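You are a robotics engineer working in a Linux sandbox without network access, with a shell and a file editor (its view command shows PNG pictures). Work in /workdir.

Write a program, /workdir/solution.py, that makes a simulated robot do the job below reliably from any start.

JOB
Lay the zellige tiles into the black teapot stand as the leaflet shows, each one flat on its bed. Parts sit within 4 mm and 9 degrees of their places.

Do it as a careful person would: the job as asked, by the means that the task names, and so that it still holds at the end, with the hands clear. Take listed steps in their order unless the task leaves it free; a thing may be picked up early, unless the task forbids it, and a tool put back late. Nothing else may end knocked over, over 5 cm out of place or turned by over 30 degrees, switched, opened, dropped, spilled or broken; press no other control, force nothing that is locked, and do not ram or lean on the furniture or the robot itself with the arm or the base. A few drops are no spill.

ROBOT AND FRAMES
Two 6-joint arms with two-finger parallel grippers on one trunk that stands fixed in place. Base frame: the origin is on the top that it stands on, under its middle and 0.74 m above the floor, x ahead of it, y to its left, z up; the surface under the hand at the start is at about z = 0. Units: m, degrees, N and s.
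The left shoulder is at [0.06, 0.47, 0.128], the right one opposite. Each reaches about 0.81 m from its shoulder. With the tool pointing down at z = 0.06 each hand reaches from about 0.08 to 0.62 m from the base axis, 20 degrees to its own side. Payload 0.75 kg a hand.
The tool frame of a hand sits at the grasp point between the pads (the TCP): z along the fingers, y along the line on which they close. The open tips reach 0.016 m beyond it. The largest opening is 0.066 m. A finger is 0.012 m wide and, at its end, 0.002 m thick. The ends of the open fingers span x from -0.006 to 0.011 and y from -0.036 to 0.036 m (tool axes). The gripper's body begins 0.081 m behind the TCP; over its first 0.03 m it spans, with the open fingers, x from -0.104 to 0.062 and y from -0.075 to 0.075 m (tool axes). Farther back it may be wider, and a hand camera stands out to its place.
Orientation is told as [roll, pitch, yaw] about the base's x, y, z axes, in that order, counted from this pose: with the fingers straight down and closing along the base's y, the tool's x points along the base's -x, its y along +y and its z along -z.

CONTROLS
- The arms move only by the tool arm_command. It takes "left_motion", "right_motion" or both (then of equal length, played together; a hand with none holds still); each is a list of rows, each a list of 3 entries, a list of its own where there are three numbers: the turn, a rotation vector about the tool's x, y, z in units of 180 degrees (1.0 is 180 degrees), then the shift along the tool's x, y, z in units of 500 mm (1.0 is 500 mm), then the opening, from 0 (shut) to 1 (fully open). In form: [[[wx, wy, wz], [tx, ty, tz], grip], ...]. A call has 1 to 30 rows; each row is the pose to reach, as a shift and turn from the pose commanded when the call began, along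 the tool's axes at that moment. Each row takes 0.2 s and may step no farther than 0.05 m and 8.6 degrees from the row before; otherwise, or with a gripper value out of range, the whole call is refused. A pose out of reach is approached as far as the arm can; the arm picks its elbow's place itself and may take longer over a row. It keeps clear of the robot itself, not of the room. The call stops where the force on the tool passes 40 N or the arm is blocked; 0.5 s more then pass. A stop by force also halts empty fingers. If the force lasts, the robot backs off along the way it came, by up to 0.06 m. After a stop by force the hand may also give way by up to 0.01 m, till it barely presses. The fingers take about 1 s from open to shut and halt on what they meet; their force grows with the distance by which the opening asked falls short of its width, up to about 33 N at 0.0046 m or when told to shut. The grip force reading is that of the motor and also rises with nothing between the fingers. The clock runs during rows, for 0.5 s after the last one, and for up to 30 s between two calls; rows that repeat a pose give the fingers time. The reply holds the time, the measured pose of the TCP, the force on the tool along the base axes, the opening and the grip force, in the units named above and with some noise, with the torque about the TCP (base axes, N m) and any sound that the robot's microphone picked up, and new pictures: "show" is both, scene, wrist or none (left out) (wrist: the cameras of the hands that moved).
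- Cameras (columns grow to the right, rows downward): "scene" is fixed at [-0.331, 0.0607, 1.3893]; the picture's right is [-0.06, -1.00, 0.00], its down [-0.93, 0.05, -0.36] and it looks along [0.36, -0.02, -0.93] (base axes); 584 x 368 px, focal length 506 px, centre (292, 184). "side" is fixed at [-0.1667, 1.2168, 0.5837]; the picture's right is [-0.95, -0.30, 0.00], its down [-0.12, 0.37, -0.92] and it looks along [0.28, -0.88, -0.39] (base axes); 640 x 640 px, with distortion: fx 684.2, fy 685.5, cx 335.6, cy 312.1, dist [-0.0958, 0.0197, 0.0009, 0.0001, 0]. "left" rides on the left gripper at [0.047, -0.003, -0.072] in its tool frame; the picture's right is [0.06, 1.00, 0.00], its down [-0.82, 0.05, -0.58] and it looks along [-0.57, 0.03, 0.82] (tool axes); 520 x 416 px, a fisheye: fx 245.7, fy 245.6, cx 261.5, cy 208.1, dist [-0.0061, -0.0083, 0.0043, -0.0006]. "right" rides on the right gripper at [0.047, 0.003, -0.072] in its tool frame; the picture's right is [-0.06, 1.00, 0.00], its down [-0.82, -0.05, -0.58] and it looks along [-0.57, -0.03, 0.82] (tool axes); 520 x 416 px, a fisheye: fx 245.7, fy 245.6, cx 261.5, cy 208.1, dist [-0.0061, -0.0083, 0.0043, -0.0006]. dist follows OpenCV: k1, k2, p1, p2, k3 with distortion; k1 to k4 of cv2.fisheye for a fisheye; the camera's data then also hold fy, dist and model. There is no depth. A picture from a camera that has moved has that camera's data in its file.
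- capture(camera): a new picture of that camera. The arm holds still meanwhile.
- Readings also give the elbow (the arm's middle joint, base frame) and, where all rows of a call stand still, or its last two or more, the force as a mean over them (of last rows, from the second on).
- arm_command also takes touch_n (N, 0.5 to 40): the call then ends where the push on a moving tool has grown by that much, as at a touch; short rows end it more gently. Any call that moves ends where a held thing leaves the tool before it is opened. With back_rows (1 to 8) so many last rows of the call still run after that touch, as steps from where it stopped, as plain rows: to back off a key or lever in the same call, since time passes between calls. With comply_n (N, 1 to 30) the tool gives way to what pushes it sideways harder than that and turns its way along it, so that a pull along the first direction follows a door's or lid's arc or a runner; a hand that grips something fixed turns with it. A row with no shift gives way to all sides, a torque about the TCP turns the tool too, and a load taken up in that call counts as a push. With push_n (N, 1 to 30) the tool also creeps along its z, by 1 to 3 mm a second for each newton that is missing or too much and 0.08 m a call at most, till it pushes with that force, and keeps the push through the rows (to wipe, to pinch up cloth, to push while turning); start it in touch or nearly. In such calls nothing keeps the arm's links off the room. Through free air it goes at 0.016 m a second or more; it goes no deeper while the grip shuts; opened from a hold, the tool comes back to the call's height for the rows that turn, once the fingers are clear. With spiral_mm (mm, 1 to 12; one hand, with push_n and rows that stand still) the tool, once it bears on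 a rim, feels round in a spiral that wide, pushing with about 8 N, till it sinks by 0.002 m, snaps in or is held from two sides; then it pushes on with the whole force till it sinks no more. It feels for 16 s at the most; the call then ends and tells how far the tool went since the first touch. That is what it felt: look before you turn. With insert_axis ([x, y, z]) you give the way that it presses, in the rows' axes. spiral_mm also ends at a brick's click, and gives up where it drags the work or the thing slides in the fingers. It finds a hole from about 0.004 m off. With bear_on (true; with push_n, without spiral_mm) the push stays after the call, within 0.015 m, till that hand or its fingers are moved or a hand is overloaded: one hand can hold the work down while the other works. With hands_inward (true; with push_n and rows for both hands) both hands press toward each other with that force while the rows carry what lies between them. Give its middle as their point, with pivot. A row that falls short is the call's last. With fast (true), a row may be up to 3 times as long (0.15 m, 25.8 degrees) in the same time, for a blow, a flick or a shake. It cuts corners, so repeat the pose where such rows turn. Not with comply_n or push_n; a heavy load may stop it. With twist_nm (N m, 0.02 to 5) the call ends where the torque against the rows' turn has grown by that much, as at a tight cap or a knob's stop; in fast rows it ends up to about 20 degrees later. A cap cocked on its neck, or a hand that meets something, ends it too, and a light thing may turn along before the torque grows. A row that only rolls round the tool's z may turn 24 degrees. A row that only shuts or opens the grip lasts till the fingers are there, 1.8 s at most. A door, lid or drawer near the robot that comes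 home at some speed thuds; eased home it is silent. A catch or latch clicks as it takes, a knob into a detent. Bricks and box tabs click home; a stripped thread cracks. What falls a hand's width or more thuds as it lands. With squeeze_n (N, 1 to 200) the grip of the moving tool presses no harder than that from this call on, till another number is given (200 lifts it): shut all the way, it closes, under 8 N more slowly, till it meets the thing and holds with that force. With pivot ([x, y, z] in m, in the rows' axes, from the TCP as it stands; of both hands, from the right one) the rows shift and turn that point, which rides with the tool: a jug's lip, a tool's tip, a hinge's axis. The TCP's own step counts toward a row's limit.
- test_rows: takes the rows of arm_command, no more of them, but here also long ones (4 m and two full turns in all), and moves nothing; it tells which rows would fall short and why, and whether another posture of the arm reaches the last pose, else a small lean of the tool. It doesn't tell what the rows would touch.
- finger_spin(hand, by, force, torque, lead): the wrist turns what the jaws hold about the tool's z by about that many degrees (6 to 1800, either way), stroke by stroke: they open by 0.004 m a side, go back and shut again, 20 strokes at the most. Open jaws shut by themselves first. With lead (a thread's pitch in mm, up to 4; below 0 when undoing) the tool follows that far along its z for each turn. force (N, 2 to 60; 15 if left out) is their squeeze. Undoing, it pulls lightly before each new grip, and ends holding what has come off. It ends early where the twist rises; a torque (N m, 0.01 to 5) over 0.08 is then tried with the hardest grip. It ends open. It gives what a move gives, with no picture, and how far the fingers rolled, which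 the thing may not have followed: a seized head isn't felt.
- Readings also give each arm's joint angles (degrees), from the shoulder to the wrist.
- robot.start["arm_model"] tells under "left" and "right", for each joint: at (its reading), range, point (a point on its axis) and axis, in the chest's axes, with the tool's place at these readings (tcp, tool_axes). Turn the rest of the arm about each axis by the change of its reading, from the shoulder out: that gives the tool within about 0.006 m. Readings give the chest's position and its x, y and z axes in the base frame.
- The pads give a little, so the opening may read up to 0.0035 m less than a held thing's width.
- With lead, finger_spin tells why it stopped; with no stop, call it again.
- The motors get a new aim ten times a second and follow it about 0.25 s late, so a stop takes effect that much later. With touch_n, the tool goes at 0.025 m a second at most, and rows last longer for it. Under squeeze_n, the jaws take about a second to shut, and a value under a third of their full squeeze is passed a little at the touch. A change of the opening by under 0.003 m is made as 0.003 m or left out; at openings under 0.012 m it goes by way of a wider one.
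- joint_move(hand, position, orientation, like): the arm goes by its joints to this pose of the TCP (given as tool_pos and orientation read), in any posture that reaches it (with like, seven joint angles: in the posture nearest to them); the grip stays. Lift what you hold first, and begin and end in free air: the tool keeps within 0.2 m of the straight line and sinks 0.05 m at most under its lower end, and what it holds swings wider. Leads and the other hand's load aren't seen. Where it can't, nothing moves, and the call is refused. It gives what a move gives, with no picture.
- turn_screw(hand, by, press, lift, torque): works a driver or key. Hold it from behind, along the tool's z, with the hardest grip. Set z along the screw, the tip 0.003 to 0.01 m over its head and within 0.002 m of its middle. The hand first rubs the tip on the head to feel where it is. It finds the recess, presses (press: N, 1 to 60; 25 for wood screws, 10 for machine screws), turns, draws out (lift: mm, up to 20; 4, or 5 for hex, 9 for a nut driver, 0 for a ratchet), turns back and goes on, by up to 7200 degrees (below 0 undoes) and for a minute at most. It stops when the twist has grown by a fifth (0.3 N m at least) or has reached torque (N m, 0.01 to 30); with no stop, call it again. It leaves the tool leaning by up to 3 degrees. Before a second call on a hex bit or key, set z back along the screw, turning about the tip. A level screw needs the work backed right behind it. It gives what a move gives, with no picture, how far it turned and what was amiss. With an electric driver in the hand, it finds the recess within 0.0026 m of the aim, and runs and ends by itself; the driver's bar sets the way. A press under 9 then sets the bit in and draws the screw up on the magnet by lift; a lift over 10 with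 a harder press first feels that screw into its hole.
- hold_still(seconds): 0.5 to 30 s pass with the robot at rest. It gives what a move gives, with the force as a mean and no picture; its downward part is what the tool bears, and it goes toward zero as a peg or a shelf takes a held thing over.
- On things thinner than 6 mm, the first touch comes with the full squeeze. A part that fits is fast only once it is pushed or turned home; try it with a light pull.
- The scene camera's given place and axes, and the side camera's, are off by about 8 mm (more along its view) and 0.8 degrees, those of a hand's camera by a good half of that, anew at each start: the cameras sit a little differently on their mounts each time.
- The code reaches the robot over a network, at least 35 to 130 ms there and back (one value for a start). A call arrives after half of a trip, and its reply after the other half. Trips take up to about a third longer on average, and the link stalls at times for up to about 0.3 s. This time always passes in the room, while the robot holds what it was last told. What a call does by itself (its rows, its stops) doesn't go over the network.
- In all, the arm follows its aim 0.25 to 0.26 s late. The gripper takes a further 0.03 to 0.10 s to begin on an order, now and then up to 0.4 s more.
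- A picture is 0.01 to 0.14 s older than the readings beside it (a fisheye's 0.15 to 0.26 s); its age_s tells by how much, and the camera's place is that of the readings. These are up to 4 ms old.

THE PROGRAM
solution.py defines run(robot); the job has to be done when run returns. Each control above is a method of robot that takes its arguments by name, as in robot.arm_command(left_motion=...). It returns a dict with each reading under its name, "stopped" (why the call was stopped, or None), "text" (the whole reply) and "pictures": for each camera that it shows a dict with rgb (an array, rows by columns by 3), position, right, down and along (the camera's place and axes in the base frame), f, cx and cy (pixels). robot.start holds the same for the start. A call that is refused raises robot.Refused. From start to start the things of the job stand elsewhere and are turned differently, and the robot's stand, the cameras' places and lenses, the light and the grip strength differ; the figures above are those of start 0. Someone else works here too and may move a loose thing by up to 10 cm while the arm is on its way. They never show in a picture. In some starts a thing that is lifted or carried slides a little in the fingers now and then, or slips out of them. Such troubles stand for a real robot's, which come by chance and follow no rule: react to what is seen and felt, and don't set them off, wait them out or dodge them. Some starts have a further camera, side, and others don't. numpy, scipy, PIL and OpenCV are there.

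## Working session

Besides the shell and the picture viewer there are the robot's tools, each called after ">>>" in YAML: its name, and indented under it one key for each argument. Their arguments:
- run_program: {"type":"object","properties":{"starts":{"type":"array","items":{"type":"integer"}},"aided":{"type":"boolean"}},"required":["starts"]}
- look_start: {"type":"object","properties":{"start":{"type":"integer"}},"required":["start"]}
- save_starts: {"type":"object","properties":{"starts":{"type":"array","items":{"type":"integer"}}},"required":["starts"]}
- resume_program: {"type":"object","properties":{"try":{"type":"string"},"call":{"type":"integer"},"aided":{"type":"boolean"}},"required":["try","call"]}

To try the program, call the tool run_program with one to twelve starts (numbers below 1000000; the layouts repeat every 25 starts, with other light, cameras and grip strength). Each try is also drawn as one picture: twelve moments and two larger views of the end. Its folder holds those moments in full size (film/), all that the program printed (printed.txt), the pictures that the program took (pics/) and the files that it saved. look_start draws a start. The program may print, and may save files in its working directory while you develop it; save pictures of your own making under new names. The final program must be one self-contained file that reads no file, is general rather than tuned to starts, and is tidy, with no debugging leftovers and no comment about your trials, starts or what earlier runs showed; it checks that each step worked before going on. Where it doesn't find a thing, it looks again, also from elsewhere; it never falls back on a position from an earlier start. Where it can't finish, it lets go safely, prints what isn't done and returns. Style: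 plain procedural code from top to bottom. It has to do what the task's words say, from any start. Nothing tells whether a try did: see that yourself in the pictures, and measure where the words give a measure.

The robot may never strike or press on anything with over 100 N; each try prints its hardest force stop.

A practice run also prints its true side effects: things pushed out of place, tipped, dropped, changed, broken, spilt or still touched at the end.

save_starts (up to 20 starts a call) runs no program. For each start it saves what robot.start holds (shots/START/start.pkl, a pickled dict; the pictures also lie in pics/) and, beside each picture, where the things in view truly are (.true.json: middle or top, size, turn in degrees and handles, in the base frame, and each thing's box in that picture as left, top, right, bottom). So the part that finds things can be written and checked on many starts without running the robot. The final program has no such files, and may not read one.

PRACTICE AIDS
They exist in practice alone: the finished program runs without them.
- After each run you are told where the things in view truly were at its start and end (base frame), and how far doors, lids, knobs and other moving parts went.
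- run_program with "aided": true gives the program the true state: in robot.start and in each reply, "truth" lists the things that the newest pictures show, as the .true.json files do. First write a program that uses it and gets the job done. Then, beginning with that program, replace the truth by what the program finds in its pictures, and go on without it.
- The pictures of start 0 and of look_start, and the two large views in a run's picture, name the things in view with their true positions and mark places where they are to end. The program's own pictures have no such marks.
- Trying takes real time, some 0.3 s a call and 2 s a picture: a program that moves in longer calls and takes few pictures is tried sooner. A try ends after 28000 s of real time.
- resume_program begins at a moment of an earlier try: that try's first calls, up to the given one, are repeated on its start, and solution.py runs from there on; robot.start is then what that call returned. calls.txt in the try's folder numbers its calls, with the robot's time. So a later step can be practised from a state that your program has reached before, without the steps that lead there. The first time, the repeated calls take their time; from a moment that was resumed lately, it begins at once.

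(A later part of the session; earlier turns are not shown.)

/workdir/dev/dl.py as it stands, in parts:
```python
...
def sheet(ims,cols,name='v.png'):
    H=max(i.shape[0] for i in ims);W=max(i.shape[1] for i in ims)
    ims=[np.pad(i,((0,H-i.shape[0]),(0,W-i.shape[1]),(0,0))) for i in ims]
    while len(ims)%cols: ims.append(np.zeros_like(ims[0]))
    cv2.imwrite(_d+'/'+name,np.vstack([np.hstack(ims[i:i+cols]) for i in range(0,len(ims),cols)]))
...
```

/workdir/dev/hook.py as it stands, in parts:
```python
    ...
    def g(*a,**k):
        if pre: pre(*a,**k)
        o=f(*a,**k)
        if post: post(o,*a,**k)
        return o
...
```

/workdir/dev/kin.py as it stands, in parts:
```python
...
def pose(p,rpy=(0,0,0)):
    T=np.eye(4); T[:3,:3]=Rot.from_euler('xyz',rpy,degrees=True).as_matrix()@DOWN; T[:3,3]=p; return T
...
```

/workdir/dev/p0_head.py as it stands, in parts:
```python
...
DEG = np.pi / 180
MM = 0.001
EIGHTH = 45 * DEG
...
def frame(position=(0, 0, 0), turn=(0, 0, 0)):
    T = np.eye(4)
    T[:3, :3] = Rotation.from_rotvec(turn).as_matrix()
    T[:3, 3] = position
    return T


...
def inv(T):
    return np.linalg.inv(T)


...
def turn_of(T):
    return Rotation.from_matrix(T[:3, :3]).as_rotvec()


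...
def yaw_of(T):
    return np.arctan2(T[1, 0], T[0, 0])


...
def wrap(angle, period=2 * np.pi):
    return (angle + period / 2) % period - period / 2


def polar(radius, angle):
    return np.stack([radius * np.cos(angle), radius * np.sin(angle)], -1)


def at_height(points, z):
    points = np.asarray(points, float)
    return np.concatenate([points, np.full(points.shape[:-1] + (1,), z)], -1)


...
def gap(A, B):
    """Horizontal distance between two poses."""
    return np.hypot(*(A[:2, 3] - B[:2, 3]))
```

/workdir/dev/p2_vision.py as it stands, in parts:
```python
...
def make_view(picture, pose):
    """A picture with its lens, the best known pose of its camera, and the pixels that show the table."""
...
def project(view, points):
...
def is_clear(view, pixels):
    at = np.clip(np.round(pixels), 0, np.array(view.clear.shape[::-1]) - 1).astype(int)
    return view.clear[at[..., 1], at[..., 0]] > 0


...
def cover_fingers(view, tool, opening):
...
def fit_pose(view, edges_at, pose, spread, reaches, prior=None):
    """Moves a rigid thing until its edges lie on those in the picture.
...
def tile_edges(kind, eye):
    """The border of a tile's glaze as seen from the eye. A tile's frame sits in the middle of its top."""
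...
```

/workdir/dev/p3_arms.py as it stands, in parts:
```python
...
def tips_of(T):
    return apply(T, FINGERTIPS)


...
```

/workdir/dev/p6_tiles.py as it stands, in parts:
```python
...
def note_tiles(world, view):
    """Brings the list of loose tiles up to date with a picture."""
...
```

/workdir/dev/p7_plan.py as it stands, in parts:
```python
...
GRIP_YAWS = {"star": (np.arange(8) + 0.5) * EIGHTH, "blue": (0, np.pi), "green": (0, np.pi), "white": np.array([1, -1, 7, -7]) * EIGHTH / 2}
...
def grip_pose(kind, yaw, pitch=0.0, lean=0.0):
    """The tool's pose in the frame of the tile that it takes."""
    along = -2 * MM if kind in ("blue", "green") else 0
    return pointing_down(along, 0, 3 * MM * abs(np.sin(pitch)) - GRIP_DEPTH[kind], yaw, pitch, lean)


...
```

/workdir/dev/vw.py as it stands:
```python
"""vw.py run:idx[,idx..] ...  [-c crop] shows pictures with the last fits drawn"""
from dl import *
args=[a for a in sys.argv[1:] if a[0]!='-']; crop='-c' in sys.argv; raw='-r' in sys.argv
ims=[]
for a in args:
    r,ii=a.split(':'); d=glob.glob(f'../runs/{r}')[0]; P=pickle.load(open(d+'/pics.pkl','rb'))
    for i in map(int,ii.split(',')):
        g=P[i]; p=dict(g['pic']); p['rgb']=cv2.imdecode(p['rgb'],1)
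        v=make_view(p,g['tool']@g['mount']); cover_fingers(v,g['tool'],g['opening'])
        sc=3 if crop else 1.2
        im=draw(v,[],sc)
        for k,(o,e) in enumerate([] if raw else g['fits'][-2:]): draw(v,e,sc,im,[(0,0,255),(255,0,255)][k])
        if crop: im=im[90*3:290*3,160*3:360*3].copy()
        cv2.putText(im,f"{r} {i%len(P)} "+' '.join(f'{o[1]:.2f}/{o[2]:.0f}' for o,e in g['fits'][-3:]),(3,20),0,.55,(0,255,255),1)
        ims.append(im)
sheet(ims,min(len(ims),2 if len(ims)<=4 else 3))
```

View /workdir/dev/v.png

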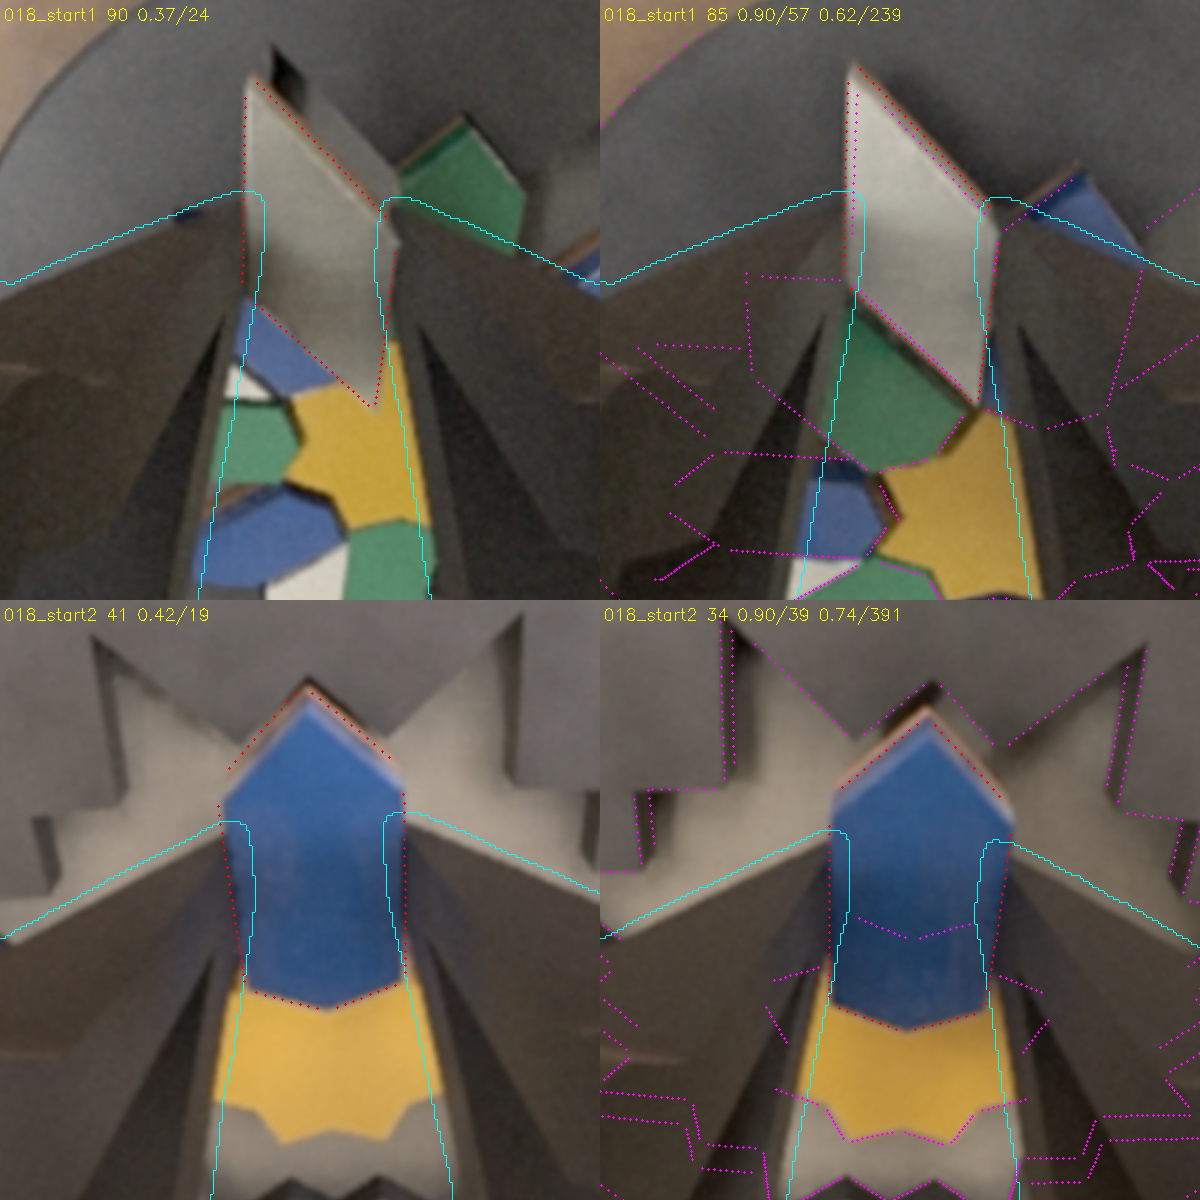

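```bash
cd /workdir/dev; cat > t9.py <<'E'
from dl import *
import re
def load(g):
    p=dict(g['pic']); p['rgb']=cv2.imdecode(p['rgb'],1)
    v=make_view(p,g['tool']@g['mount']); cover_fingers(v,g['tool'],g['opening']); return v
out=[]
for d in sorted(glob.glob('../runs/014*')+glob.glob('../runs/018*')):
    P=pickle.load(open(d+'/pics.pkl','rb')); L=open(d+'/log.txt').read().split('\n'); kind=None
    for i,l in enumerate(L):
        if l.startswith('PLAN'): kind=l.split()[1]
        if l.startswith(' take [') and 'pic' in L[i+1]:
            k=int(L[i+1].split()[1]); g=P[k]; v=load(g); tool=g['tool']; o=g['fits'][0][0][0]
            nom=min((inv(grip_pose(kind,y,p*DEG)) for y in np.r_[GRIP_YAWS[kind]] for p in (0,10,-10,22,-22)),key=lambda h:np.linalg.norm(turn_of(inv(tool@h)@o)))
            sl=[float(x) for x in re.findall(r'-?\d+\.?\d*',l)][:3]; held=frame(np.array(sl)*MM)@nom
            E=lambda eye:tile_edges(kind,eye)
            tight=fit_pose(v,E,tool@held,[2*MM,2*MM,.7*MM,1*DEG,1.5*DEG,2*DEG],(7,4,2.5,1.5))
            fs=[fit_pose(v,E,tool@frame((dx*MM,0,dz*MM))@held,[2*MM,2*MM,2*MM,1*DEG,1.5*DEG,2*DEG],(5,3,2,1.5)) for dx in (-4,0,4) for dz in (-3,0,3)]
            lo=max(fs,key=lambda f:f[2])
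            def rel(T):
                h=inv(tool)@T; return np.r_[(h[:3,3]-held[:3,3])*1000,turn_of(h@inv(held))/DEG].round(1)
            tr=[t for t in g['truth'] if 'tile' in t['name'] and t['centre'][2]>.04]
            tz=(tr[0]['centre'][2]+.0085-(tool@held)[2,3])*-1000 if tr else np.nan
            print(d[-6:],k,kind[:2],rel(tight[0]),'%.2f'%tight[1],'|',rel(lo[0]),'%.2f %.2f'%(lo[1],lo[2]/tight[2]),'true dz %.1f tilt %s'%(tz,tr[0]['tilt'] if tr else None))
E
python3 t9.py; tail -5 ../runs/018_start5/calls.txt | cut -c1-400; grep -n "fall short\|out of reach" -r ../runs/01[567]*/printed.txt | head -5 | cut -c1-400
```

```text
start0 21 st [-0.   0.3  0.2  0.6 -0.3  0.6] 0.68 | [-1.5 -0.4  2.  -0.4 -0.   0.1] 0.75 1.10 true dz -0.7 tilt 0
start0 28 bl [-3.2 -0.1 -0.3 -0.3 -0.7 -0.2] 0.87 | [-3.5 -0.2 -0.  -0.3 -0.4 -0.9] 0.88 1.02 true dz -1.8 tilt 0
start0 34 bl [-1.   0.  -0.4  0.1 -1.1  0.3] 0.93 | [-0.8 -0.  -1.   0.  -0.2  0.1] 0.93 1.00 true dz -1.8 tilt 0
start0 40 bl [-0.4 -0.1  0.3 -0.   0.3 -0.4] 0.90 | [-0.7 -0.1  0.7 -0.1  0.2 -0.2] 0.84 1.02 true dz -0.1 tilt 1
start0 47 bl [-0.9 -0.   0.3  0.2  0.5  0.2] 0.98 | [-1.1 -0.   0.6  0.3  0.2  0.3] 0.99 1.01 true dz nan tilt None
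start0 53 gr [-0.2 -0.1  0.2 -0.2  0.2  0.1] 0.99 | [-0.3 -0.1  0.4 -0.2 -0.1  0.1] 0.99 1.00 true dz nan tilt None
start0 59 gr [-0.6 -0.  -0.4  0.1 -0.6 -0.3] 0.91 | [-0.6 -0.  -0.4  0.1 -0.6 -0.3] 0.90 1.00 true dz -0.6 tilt 1
start0 65 gr [-1.6 -0.1 -0.1 -0.2 -0.2 -0.4] 0.82 | [-2.1 -0.2  0.4 -0.3 -0.2 -1. ] 0.87 1.06 true dz -1.4 tilt 0
start1 22 st [ 1.2 -0.1 -0.  -0.2 -0.2 -0.2] 0.79 | [ 1.4 -0.3 -0.3 -0.1 -0.   0. ] 0.80 1.01 true dz 1.0 tilt 1
start1 28 bl [-0.7 -0.   0.2  0.1 -0.   0.4] 0.94 | [-0.9 -0.1  0.8  0.2 -0.7  0.5] 0.94 1.01 true dz nan tilt None
start1 35 bl [-1.1 -0.2  0.  -0.3 -0.  -0.7] 0.94 | [-1.  -0.1 -0.1 -0.3 -0.  -0.6] 0.92 0.98 true dz -1.5 tilt 0
start1 41 bl [-1.3 -0.1  0.1 -0.   0.   1. ] 0.84 | [-1.6 -0.   0.7  0.1 -0.5  1. ] 0.88 1.05 true dz 0.4 tilt 1
start1 48 bl [ 1.1 -0.  -0.2 -0.1  0.1 -0.3] 0.91 | [ 0.9  0.   0.4 -0.1 -0.5 -0.1] 0.87 1.01 true dz -0.8 tilt 2
start1 54 gr [-0.2 -0.  -0.3 -0.1 -0.2  0.1] 0.96 | [-0.1 -0.  -0.6 -0.1  0.2  0.2] 0.98 1.01 true dz -0.3 tilt 1
start1 60 gr [-1.1 -0.1  0.  -0.1  0.1 -0.2] 0.91 | [-1.3 -0.   0.6 -0.1 -0.5 -0.3] 0.96 1.06 true dz -1.3 tilt 0
start1 66 gr [-0.2 -0.  -0.4 -0.  -0.5  0.5] 0.98 | [-0.1 -0.  -0.6  0.1 -0.3  0.6] 0.99 1.01 true dz -0.7 tilt 1
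start1 72 gr [-0.2 -0.1  0.1 -0.1  0.5 -0.2] 0.62 | [ 1.1 -0.1 -0.9  0.  -1.  -0. ] 0.93 1.53 true dz nan tilt None
start1 78 wh [-1.1  0.2  0.  -0.   0.1 -0.4] 0.86 | [-2.   0.3  1.4  0.1 -0.3 -0.1] 0.90 1.05 true dz 0.6 tilt 1
start1 84 wh [ 0.4 -0.1 -0.1 -0.4 -0.6  0.4] 0.88 | [-2.2  0.1  3.1 -0.3 -0.4 -0.8] 0.94 1.07 true dz -1.6 tilt 0
start1 90 wh [-0.9 -0.2 -0.  -0.  -0.1  0.1] 0.37 | [-2.3 -0.1  0.3 -0.   0.  -0.3] 0.62 1.60 true dz -3.0 tilt 2
start2 28 st [-0.5  0.   0.1  0.6 -0.1  0. ] 0.67 | [ 0.6 -0.3 -1.2 -0.2 -0.2 -0.4] 0.85 1.28 true dz -0.6 tilt 0
start2 34 bl [-0.2 -0.1  0.1 -0.   0.1 -0.4] 0.90 | [-0.4 -0.1  0.7 -0.1 -0.6 -0.6] 0.91 0.99 true dz -0.7 tilt 1
start2 41 bl [ 1.1 -0.2  0.2 -0.3  0.2 -0.8] 0.45 | [-0.9 -0.   2.8 -0.  -0.1  0.1] 0.75 1.75 true dz 2.6 tilt 0
start3 24 st [-1.   0.1 -0.6  0.1 -0.4  0.4] 0.66 | [ 0.2 -0.3 -2.  -0.7 -0.2 -0.2] 0.83 1.25 true dz -1.2 tilt 0
start3 30 bl [-0.5 -0.1 -0.4 -0.3 -0.3 -0.3] 1.00 | [-0.4 -0.1 -0.6 -0.3 -0.  -0.2] 1.00 1.00 true dz -1.5 tilt 0
start3 36 bl [-0.1 -0.   0.4 -0.1 -0.2  0.1] 0.98 | [-0.2 -0.   0.8 -0.1 -0.8  0.2] 0.99 1.01 true dz nan tilt None
start3 42 bl [-1.5 -0.1 -0.4 -0.2 -0.6 -0.2] 0.98 | [-1.3 -0.  -0.8 -0.3 -0.2  0.1] 0.98 1.01 true dz -1.2 tilt 0
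start3 48 bl [-0.6 -0.1 -0.  -0.1 -0.2  0.1] 0.92 | [-0.7 -0.1  0.4 -0.1 -0.7  0.2] 0.94 1.02 true dz -0.5 tilt 1
start3 54 gr [1.7 0.1 0.2 0.2 0.1 0.6] 0.56 | [ 0.   0.1  2.6 -0.  -0.5 -0. ] 0.89 1.55 true dz nan tilt None
start3 60 gr [-0.2 -0.   0.2 -0.1  0.2 -0.6] 0.94 | [-0.4 -0.   0.8 -0.1 -0.7 -0.7] 0.89 1.02 true dz -0.9 tilt 0
start3 66 gr [1.1 0.  0.2 0.1 0.4 0.3] 0.50 | [-0.2  0.   2.   0.  -0.  -0.1] 0.87 1.74 true dz 0.2 tilt 0
start3 72 gr [ 1.1 -0.2  0.6  0.1  0.  -0.3] 0.98 | [ 1.  -0.2  0.7  0.1 -0.1 -0.3] 0.98 1.00 true dz -0.3 tilt 2
start3 78 wh [ 0.1 -0.1 -0.4 -0.4 -0.6  0.5] 0.87 | [ 0.3 -0.1 -0.9 -0.2 -0.3  0.4] 0.92 1.02 true dz -2.0 tilt 1
start3 84 wh [ 0.6  0.1  0.2 -0.2  0.5 -0.1] 0.90 | [ 0.5  0.2  0.6 -0.1  0.2 -0. ] 0.89 0.97 true dz -0.4 tilt 1
start3 90 wh [-0.2 -0.2 -0.  -0.   0.   0.1] 0.57 | [ 0.3 -0.3 -2.1  0.1  0.2  0.8] 0.65 1.13 true dz -2.9 tilt 0
start3 96 wh [ 0.9  0.   0.  -0.   0.  -0.1] 0.66 | [ 1.1 -0.1 -1.2  0.1 -0.1 -0.5] 0.72 1.09 true dz -1.6 tilt 0
start3 102 wh [ 0.1  0.1 -0.4 -0.3 -0.6  0.5] 0.86 | [ 0.7  0.2 -1.4 -0.1 -0.2  0.6] 0.97 1.13 true dz -1.4 tilt 0
start3 108 wh [-0.5 -0.3  0.1 -0.2  0.4  0.8] 0.95 | [-0.8 -0.   1.1 -0.3  0.4  0.2] 0.98 1.11 true dz -1.1 tilt 1
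92 236.1 s arm_command
93 236.9 s arm_command
94 238.1 s arm_command
95 239.1 s arm_command
96 240.1 s arm_command
../runs/015_start0/printed.txt:18:right hand out of reach, approached as far as the arm can: row 2 (row 2: the arm would meet the robot's body; short by 0.006 m and 1.0 degrees)
../runs/016_start19/printed.txt:1:right hand would fall short: row 12, 13, 14, 15, 16, 17, 18, 19, 20, 21, 22, 23, 24, 25, 26, 27, 28, 29, 30 (row 12: the arm would meet the robot's body; short by 0.004 m and 0.0 degrees; no clear posture reaches the last pose from here)
../runs/016_start19/printed.txt:2:right hand would fall short: row 11, 12, 13, 14, 15, 16, 17, 18, 19, 20, 21, 22, 23, 24, 25, 26, 27, 28, 29, 30 (row 11: the arm would meet the robot's body; short by 0.004 m and 0.0 degrees; no clear posture reaches the last pose from here)
```

```bash
cd /workdir/dev; grep -n "pic \|survey\|setup" ../runs/018_start5/log.txt | head -45 | cut -c1-150 | awk 'NR>12'; for s in 1 2 3; do grep "setup\|survey" -B1 ../runs/018_start$s/log.txt | cut -c1-200; done; python3 vw.py 018_start5:26,27,28,38 -r
```

```text
13:  pic 12 call 31 t=76 right tips [245.   58.5  78.8] open 66.0
14:  pic 13 call 33 t=82 right tips [376.6 -46.  112.9] open 66.0
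15:setup [array([ 1. ,  0.1,  0.2, -1.4,  0.2,  1.6]), array([ 1.1, -0.1,  0.2, -2.2, -1.4,  1.5])] [257.9 132.4   0.    0.    0.    4.3] [525.9 154.4
16:  pic 14 call 35 t=86 right tips [ 279.9 -101.8  282.9] open 66.0
17:  pic 15 call 37 t=91 right tips [ 277.2 -311.3  281.7] open 66.0
18:  pic 16 call 39 t=95 right tips [ 277.6 -519.5  282.5] open 66.0
19:  pic 17 call 42 t=104 left tips [278.4  99.  280.8] open 66.0
20:  pic 18 call 44 t=108 left tips [280.4 309.3 281.4] open 66.0
21:  pic 19 call 46 t=112 left tips [279.  520.1 281.4] open 66.0
22:  pic 20 call 48 t=119 left tips [399.3 249.5 280.4] open 66.0
23:  pic 21 call 50 t=125 left tips [140.2 200.2 279.8] open 66.0
24:  pic 22 call 52 t=131 left tips [419.9 500.8 279.8] open 66.0
25:  pic 23 call 54 t=136 left tips [219.3 558.6 282.2] open 66.0
26:  pic 24 call 57 t=145 right tips [ 399.4 -248.1  279.4] open 66.0
27:  pic 25 call 59 t=151 right tips [ 140.8 -200.   282. ] open 66.0
28:survey {'star': 1, 'blue': 4, 'green': 4, 'white': 8}
30:  pic 26 call 61 t=156 right tips [  53.8 -268.1   50.3] open 66.0
33:  pic 27 call 64 t=164 right tips [279.3 -99.1 278.7] open 66.0
34:  pic 28 call 66 t=169 right tips [ 280.3 -310.   279.6] open 66.0
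35:  pic 29 call 68 t=173 right tips [ 277.9 -518.1  280.9] open 66.0
36:  pic 30 call 71 t=182 left tips [276.8  96.9 280.8] open 66.0
37:  pic 31 call 73 t=186 left tips [279.7 310.5 279.5] open 66.0
38:  pic 32 call 75 t=190 left tips [278.4 521.1 281. ] open 66.0
39:  pic 33 call 77 t=197 left tips [399.3 250.5 279.5] open 66.0
40:  pic 34 call 79 t=203 left tips [141.1 199.6 278.5] open 66.0
41:  pic 35 call 81 t=209 left tips [420.5 499.8 281.8] open 66.0
42:  pic 36 call 83 t=214 left tips [218.8 559.6 280.5] open 66.0
43:  pic 37 call 86 t=223 right tips [ 401.1 -249.1  276.5] open 66.0
44:  pic 38 call 88 t=229 right tips [ 141.  -199.9  280.3] open 66.0
45:survey {'star': 1, 'blue': 4, 'green': 4, 'white': 8}
47:  pic 39 call 90 t=234 right tips [  52.7 -267.4   51.3] open 66.0
49:  pic 40 call 92 t=237 right tips [  50.4 -270.2   25. ] open 66.0
  pic 13 call 33 t=84 right tips [ 446.5 -110.   119.9] open 66.0
setup [array([-1. ,  0.1, -0.5,  0.3, -2.2,  0.2]), array([-1.8, -0. ,  0.1,  0.7,  2. ,  0.2])] [293.7 -39.8   0.    0.    0.    2.6] [536.7  97.2   0.    0.    0.   -8. ]
--
  pic 19 call 46 t=114 left tips [277.6 518.9 284. ] open 66.0
survey {'star': 1, 'blue': 4, 'green': 4, 'white': 8}
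  pic 13 call 33 t=83 right tips [ 429.7 -101.1  118.7] open 66.0
setup [array([-2. ,  0.4, -0.1,  5.9, -3. ,  1.1]), array([-1. , -0.4,  0.3,  1.8, -0.9,  3.1])] [290.8   0.6   0.    0.    0.   -0.5] [490.8 -40.4   0.    0.    0.    2. ]
--
  pic 25 call 59 t=151 right tips [ 141.8 -199.7  281.4] open 66.0
survey {'star': 1, 'blue': 4, 'green': 4, 'white': 8}
  pic 13 call 33 t=82 right tips [ 457.5 -110.2  119.7] open 66.1
setup [array([-0.7,  0.4, -0.8,  0. , -1.1,  0.5]), array([ 0.3,  0.5, -0.5, -2.8,  1.4, -1.1])] [331.5  17.7   0.    0.    0.   20.7] [524.5  79.7   0.    0.    0.   -6. ]
--
  pic 21 call 50 t=124 left tips [141.1 198.8 279.5] open 66.1
survey {'star': 1, 'blue': 4, 'green': 4, 'white': 8}
```

View /workdir/dev/v.png

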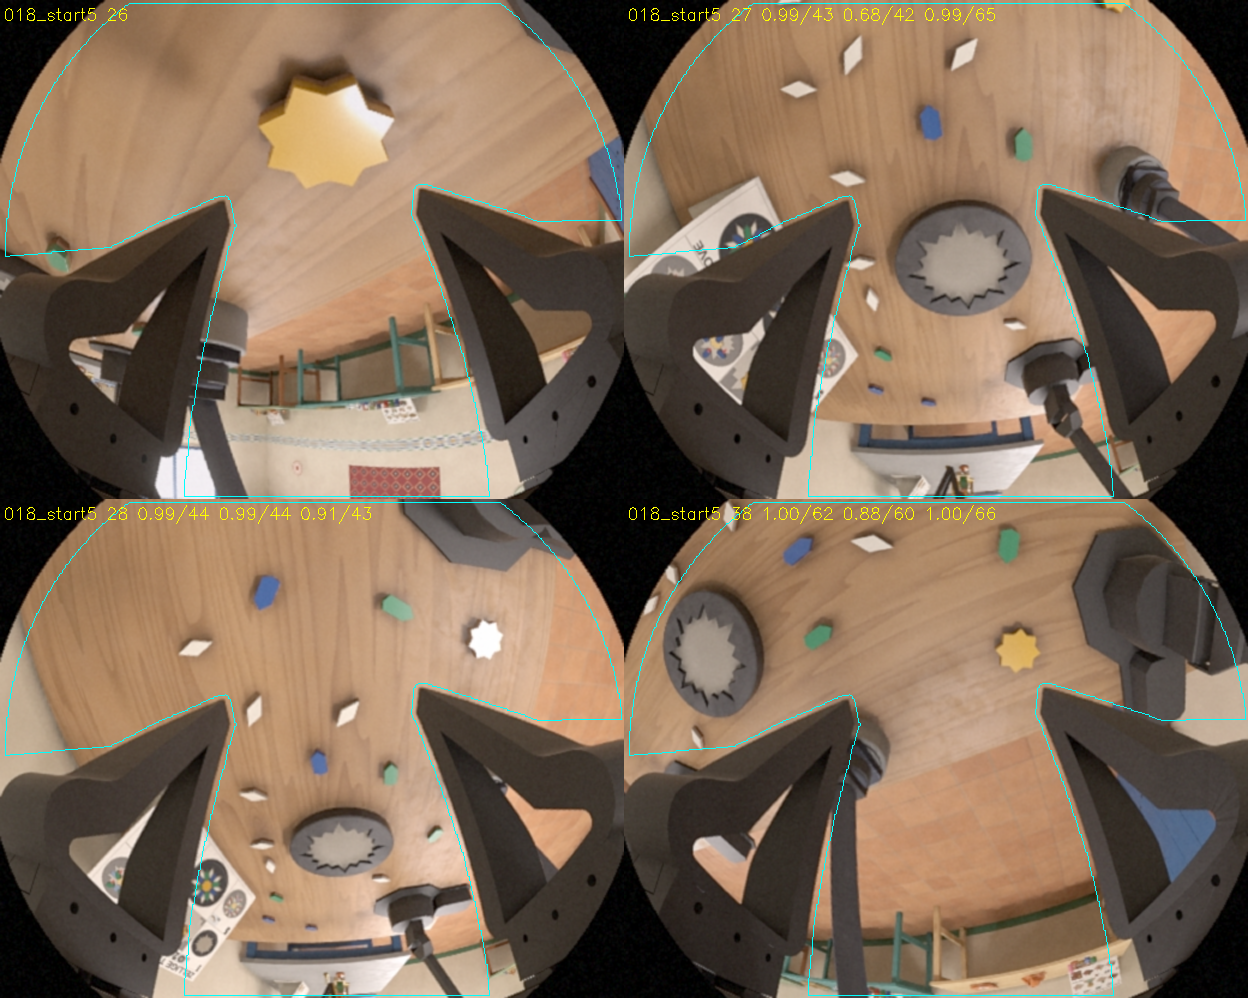

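```bash
cd /workdir/dev; cat > t10.py <<'E'
"""detection recall / false positives over saved pictures with truth"""
from dl import *
def load(g):
    p=dict(g['pic']); p['rgb']=cv2.imdecode(p['rgb'],1)
    v=make_view(p,g['tool']@g['mount']); cover_fingers(v,g['tool'],g['opening']); return v
miss=[];n=0;fp=[];flip=0;t0=time.time();crops=[]
for d in sorted(sum((glob.glob('../runs/'+a) for a in sys.argv[1:]),[])):
    P=pickle.load(open(d+'/pics.pkl','rb'))
    for k,g in enumerate(P):
        z=tips_of(g['tool'])[2]
        if g['stand'] is None or g['opening']<.03 or z<.04 or not g['truth'] or (z<.1 and gap(g['tool'],g['stand'])<.1): continue
        if z<.1 and any('tile' in t['name'] and t['centre'][2]>.04 for t in g['truth']): continue
        v=load(g); w=SimpleNamespace(stand=g['stand'],leaflet=g['leaflet'],loose=[]); F=note_tiles(w,v); eye=v.pose[:3,3]
        for t in g['truth']:
            if 'tile' not in t['name'] or t['centre'][2]>.012: continue
            c=np.array(t['centre'])+(0,0,.008)
            if np.hypot(*(c-eye)[:2])>1.05*eye[2] or not is_clear(v,project(v,c+at_height(polar(.024,np.arange(8)*EIGHTH),0))).all(): continue
            n+=1; m=[f for f in F if np.hypot(*(f.pose[:2,3]-c[:2]))<.015 and {'star':'star','white':'diam'}.get(f.kind,'peta')==t['name'][:4]]
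            if not m:
                miss.append((d[8:],k,t['name'][:4])); u=project(v,c).astype(int); h=int(.045*246/np.linalg.norm(c-eye))
                im=np.pad(v.rgb[...,2::-1],((h,h),(h,h),(0,0)))[u[1]:u[1]+2*h,u[0]:u[0]+2*h].astype(np.uint8)
                crops.append(cv2.putText(cv2.resize(im,(150,150),interpolation=cv2.INTER_CUBIC),f'{d[8:11]}s{d.split("start")[1]}:{k}',(2,12),0,.4,(0,0,255),1))
            elif t['name'][0]=='p' and abs(wrap(yaw_of(m[0].pose)-t['yaw']*DEG))>1 and z<.1 and np.hypot(*(c-eye)[:2])<.08: flip+=1; print('flip at hover',d,k)
        for f in F:
            m=[t for t in g['truth'] if 'tile' in t['name'] and np.hypot(*(f.pose[:2,3]-t['centre'][:2]))<.015]
            if m and {'star':'star','white':'diam'}.get(f.kind,'peta')!=m[0]['name'][:4] or not m and f.kind in('white','star'): fp.append((d[8:],k,f.kind,(f.pose[:2,3]*1000).round().tolist()))
print(n,'missed',len(miss),'fp',len(fp),fp[:12],round(time.time()-t0))
if crops: sheet(crops[:48],8)
E
python3 t10.py '014*' '018*'
```

```text
286 missed 10 fp 0 [] 20
```

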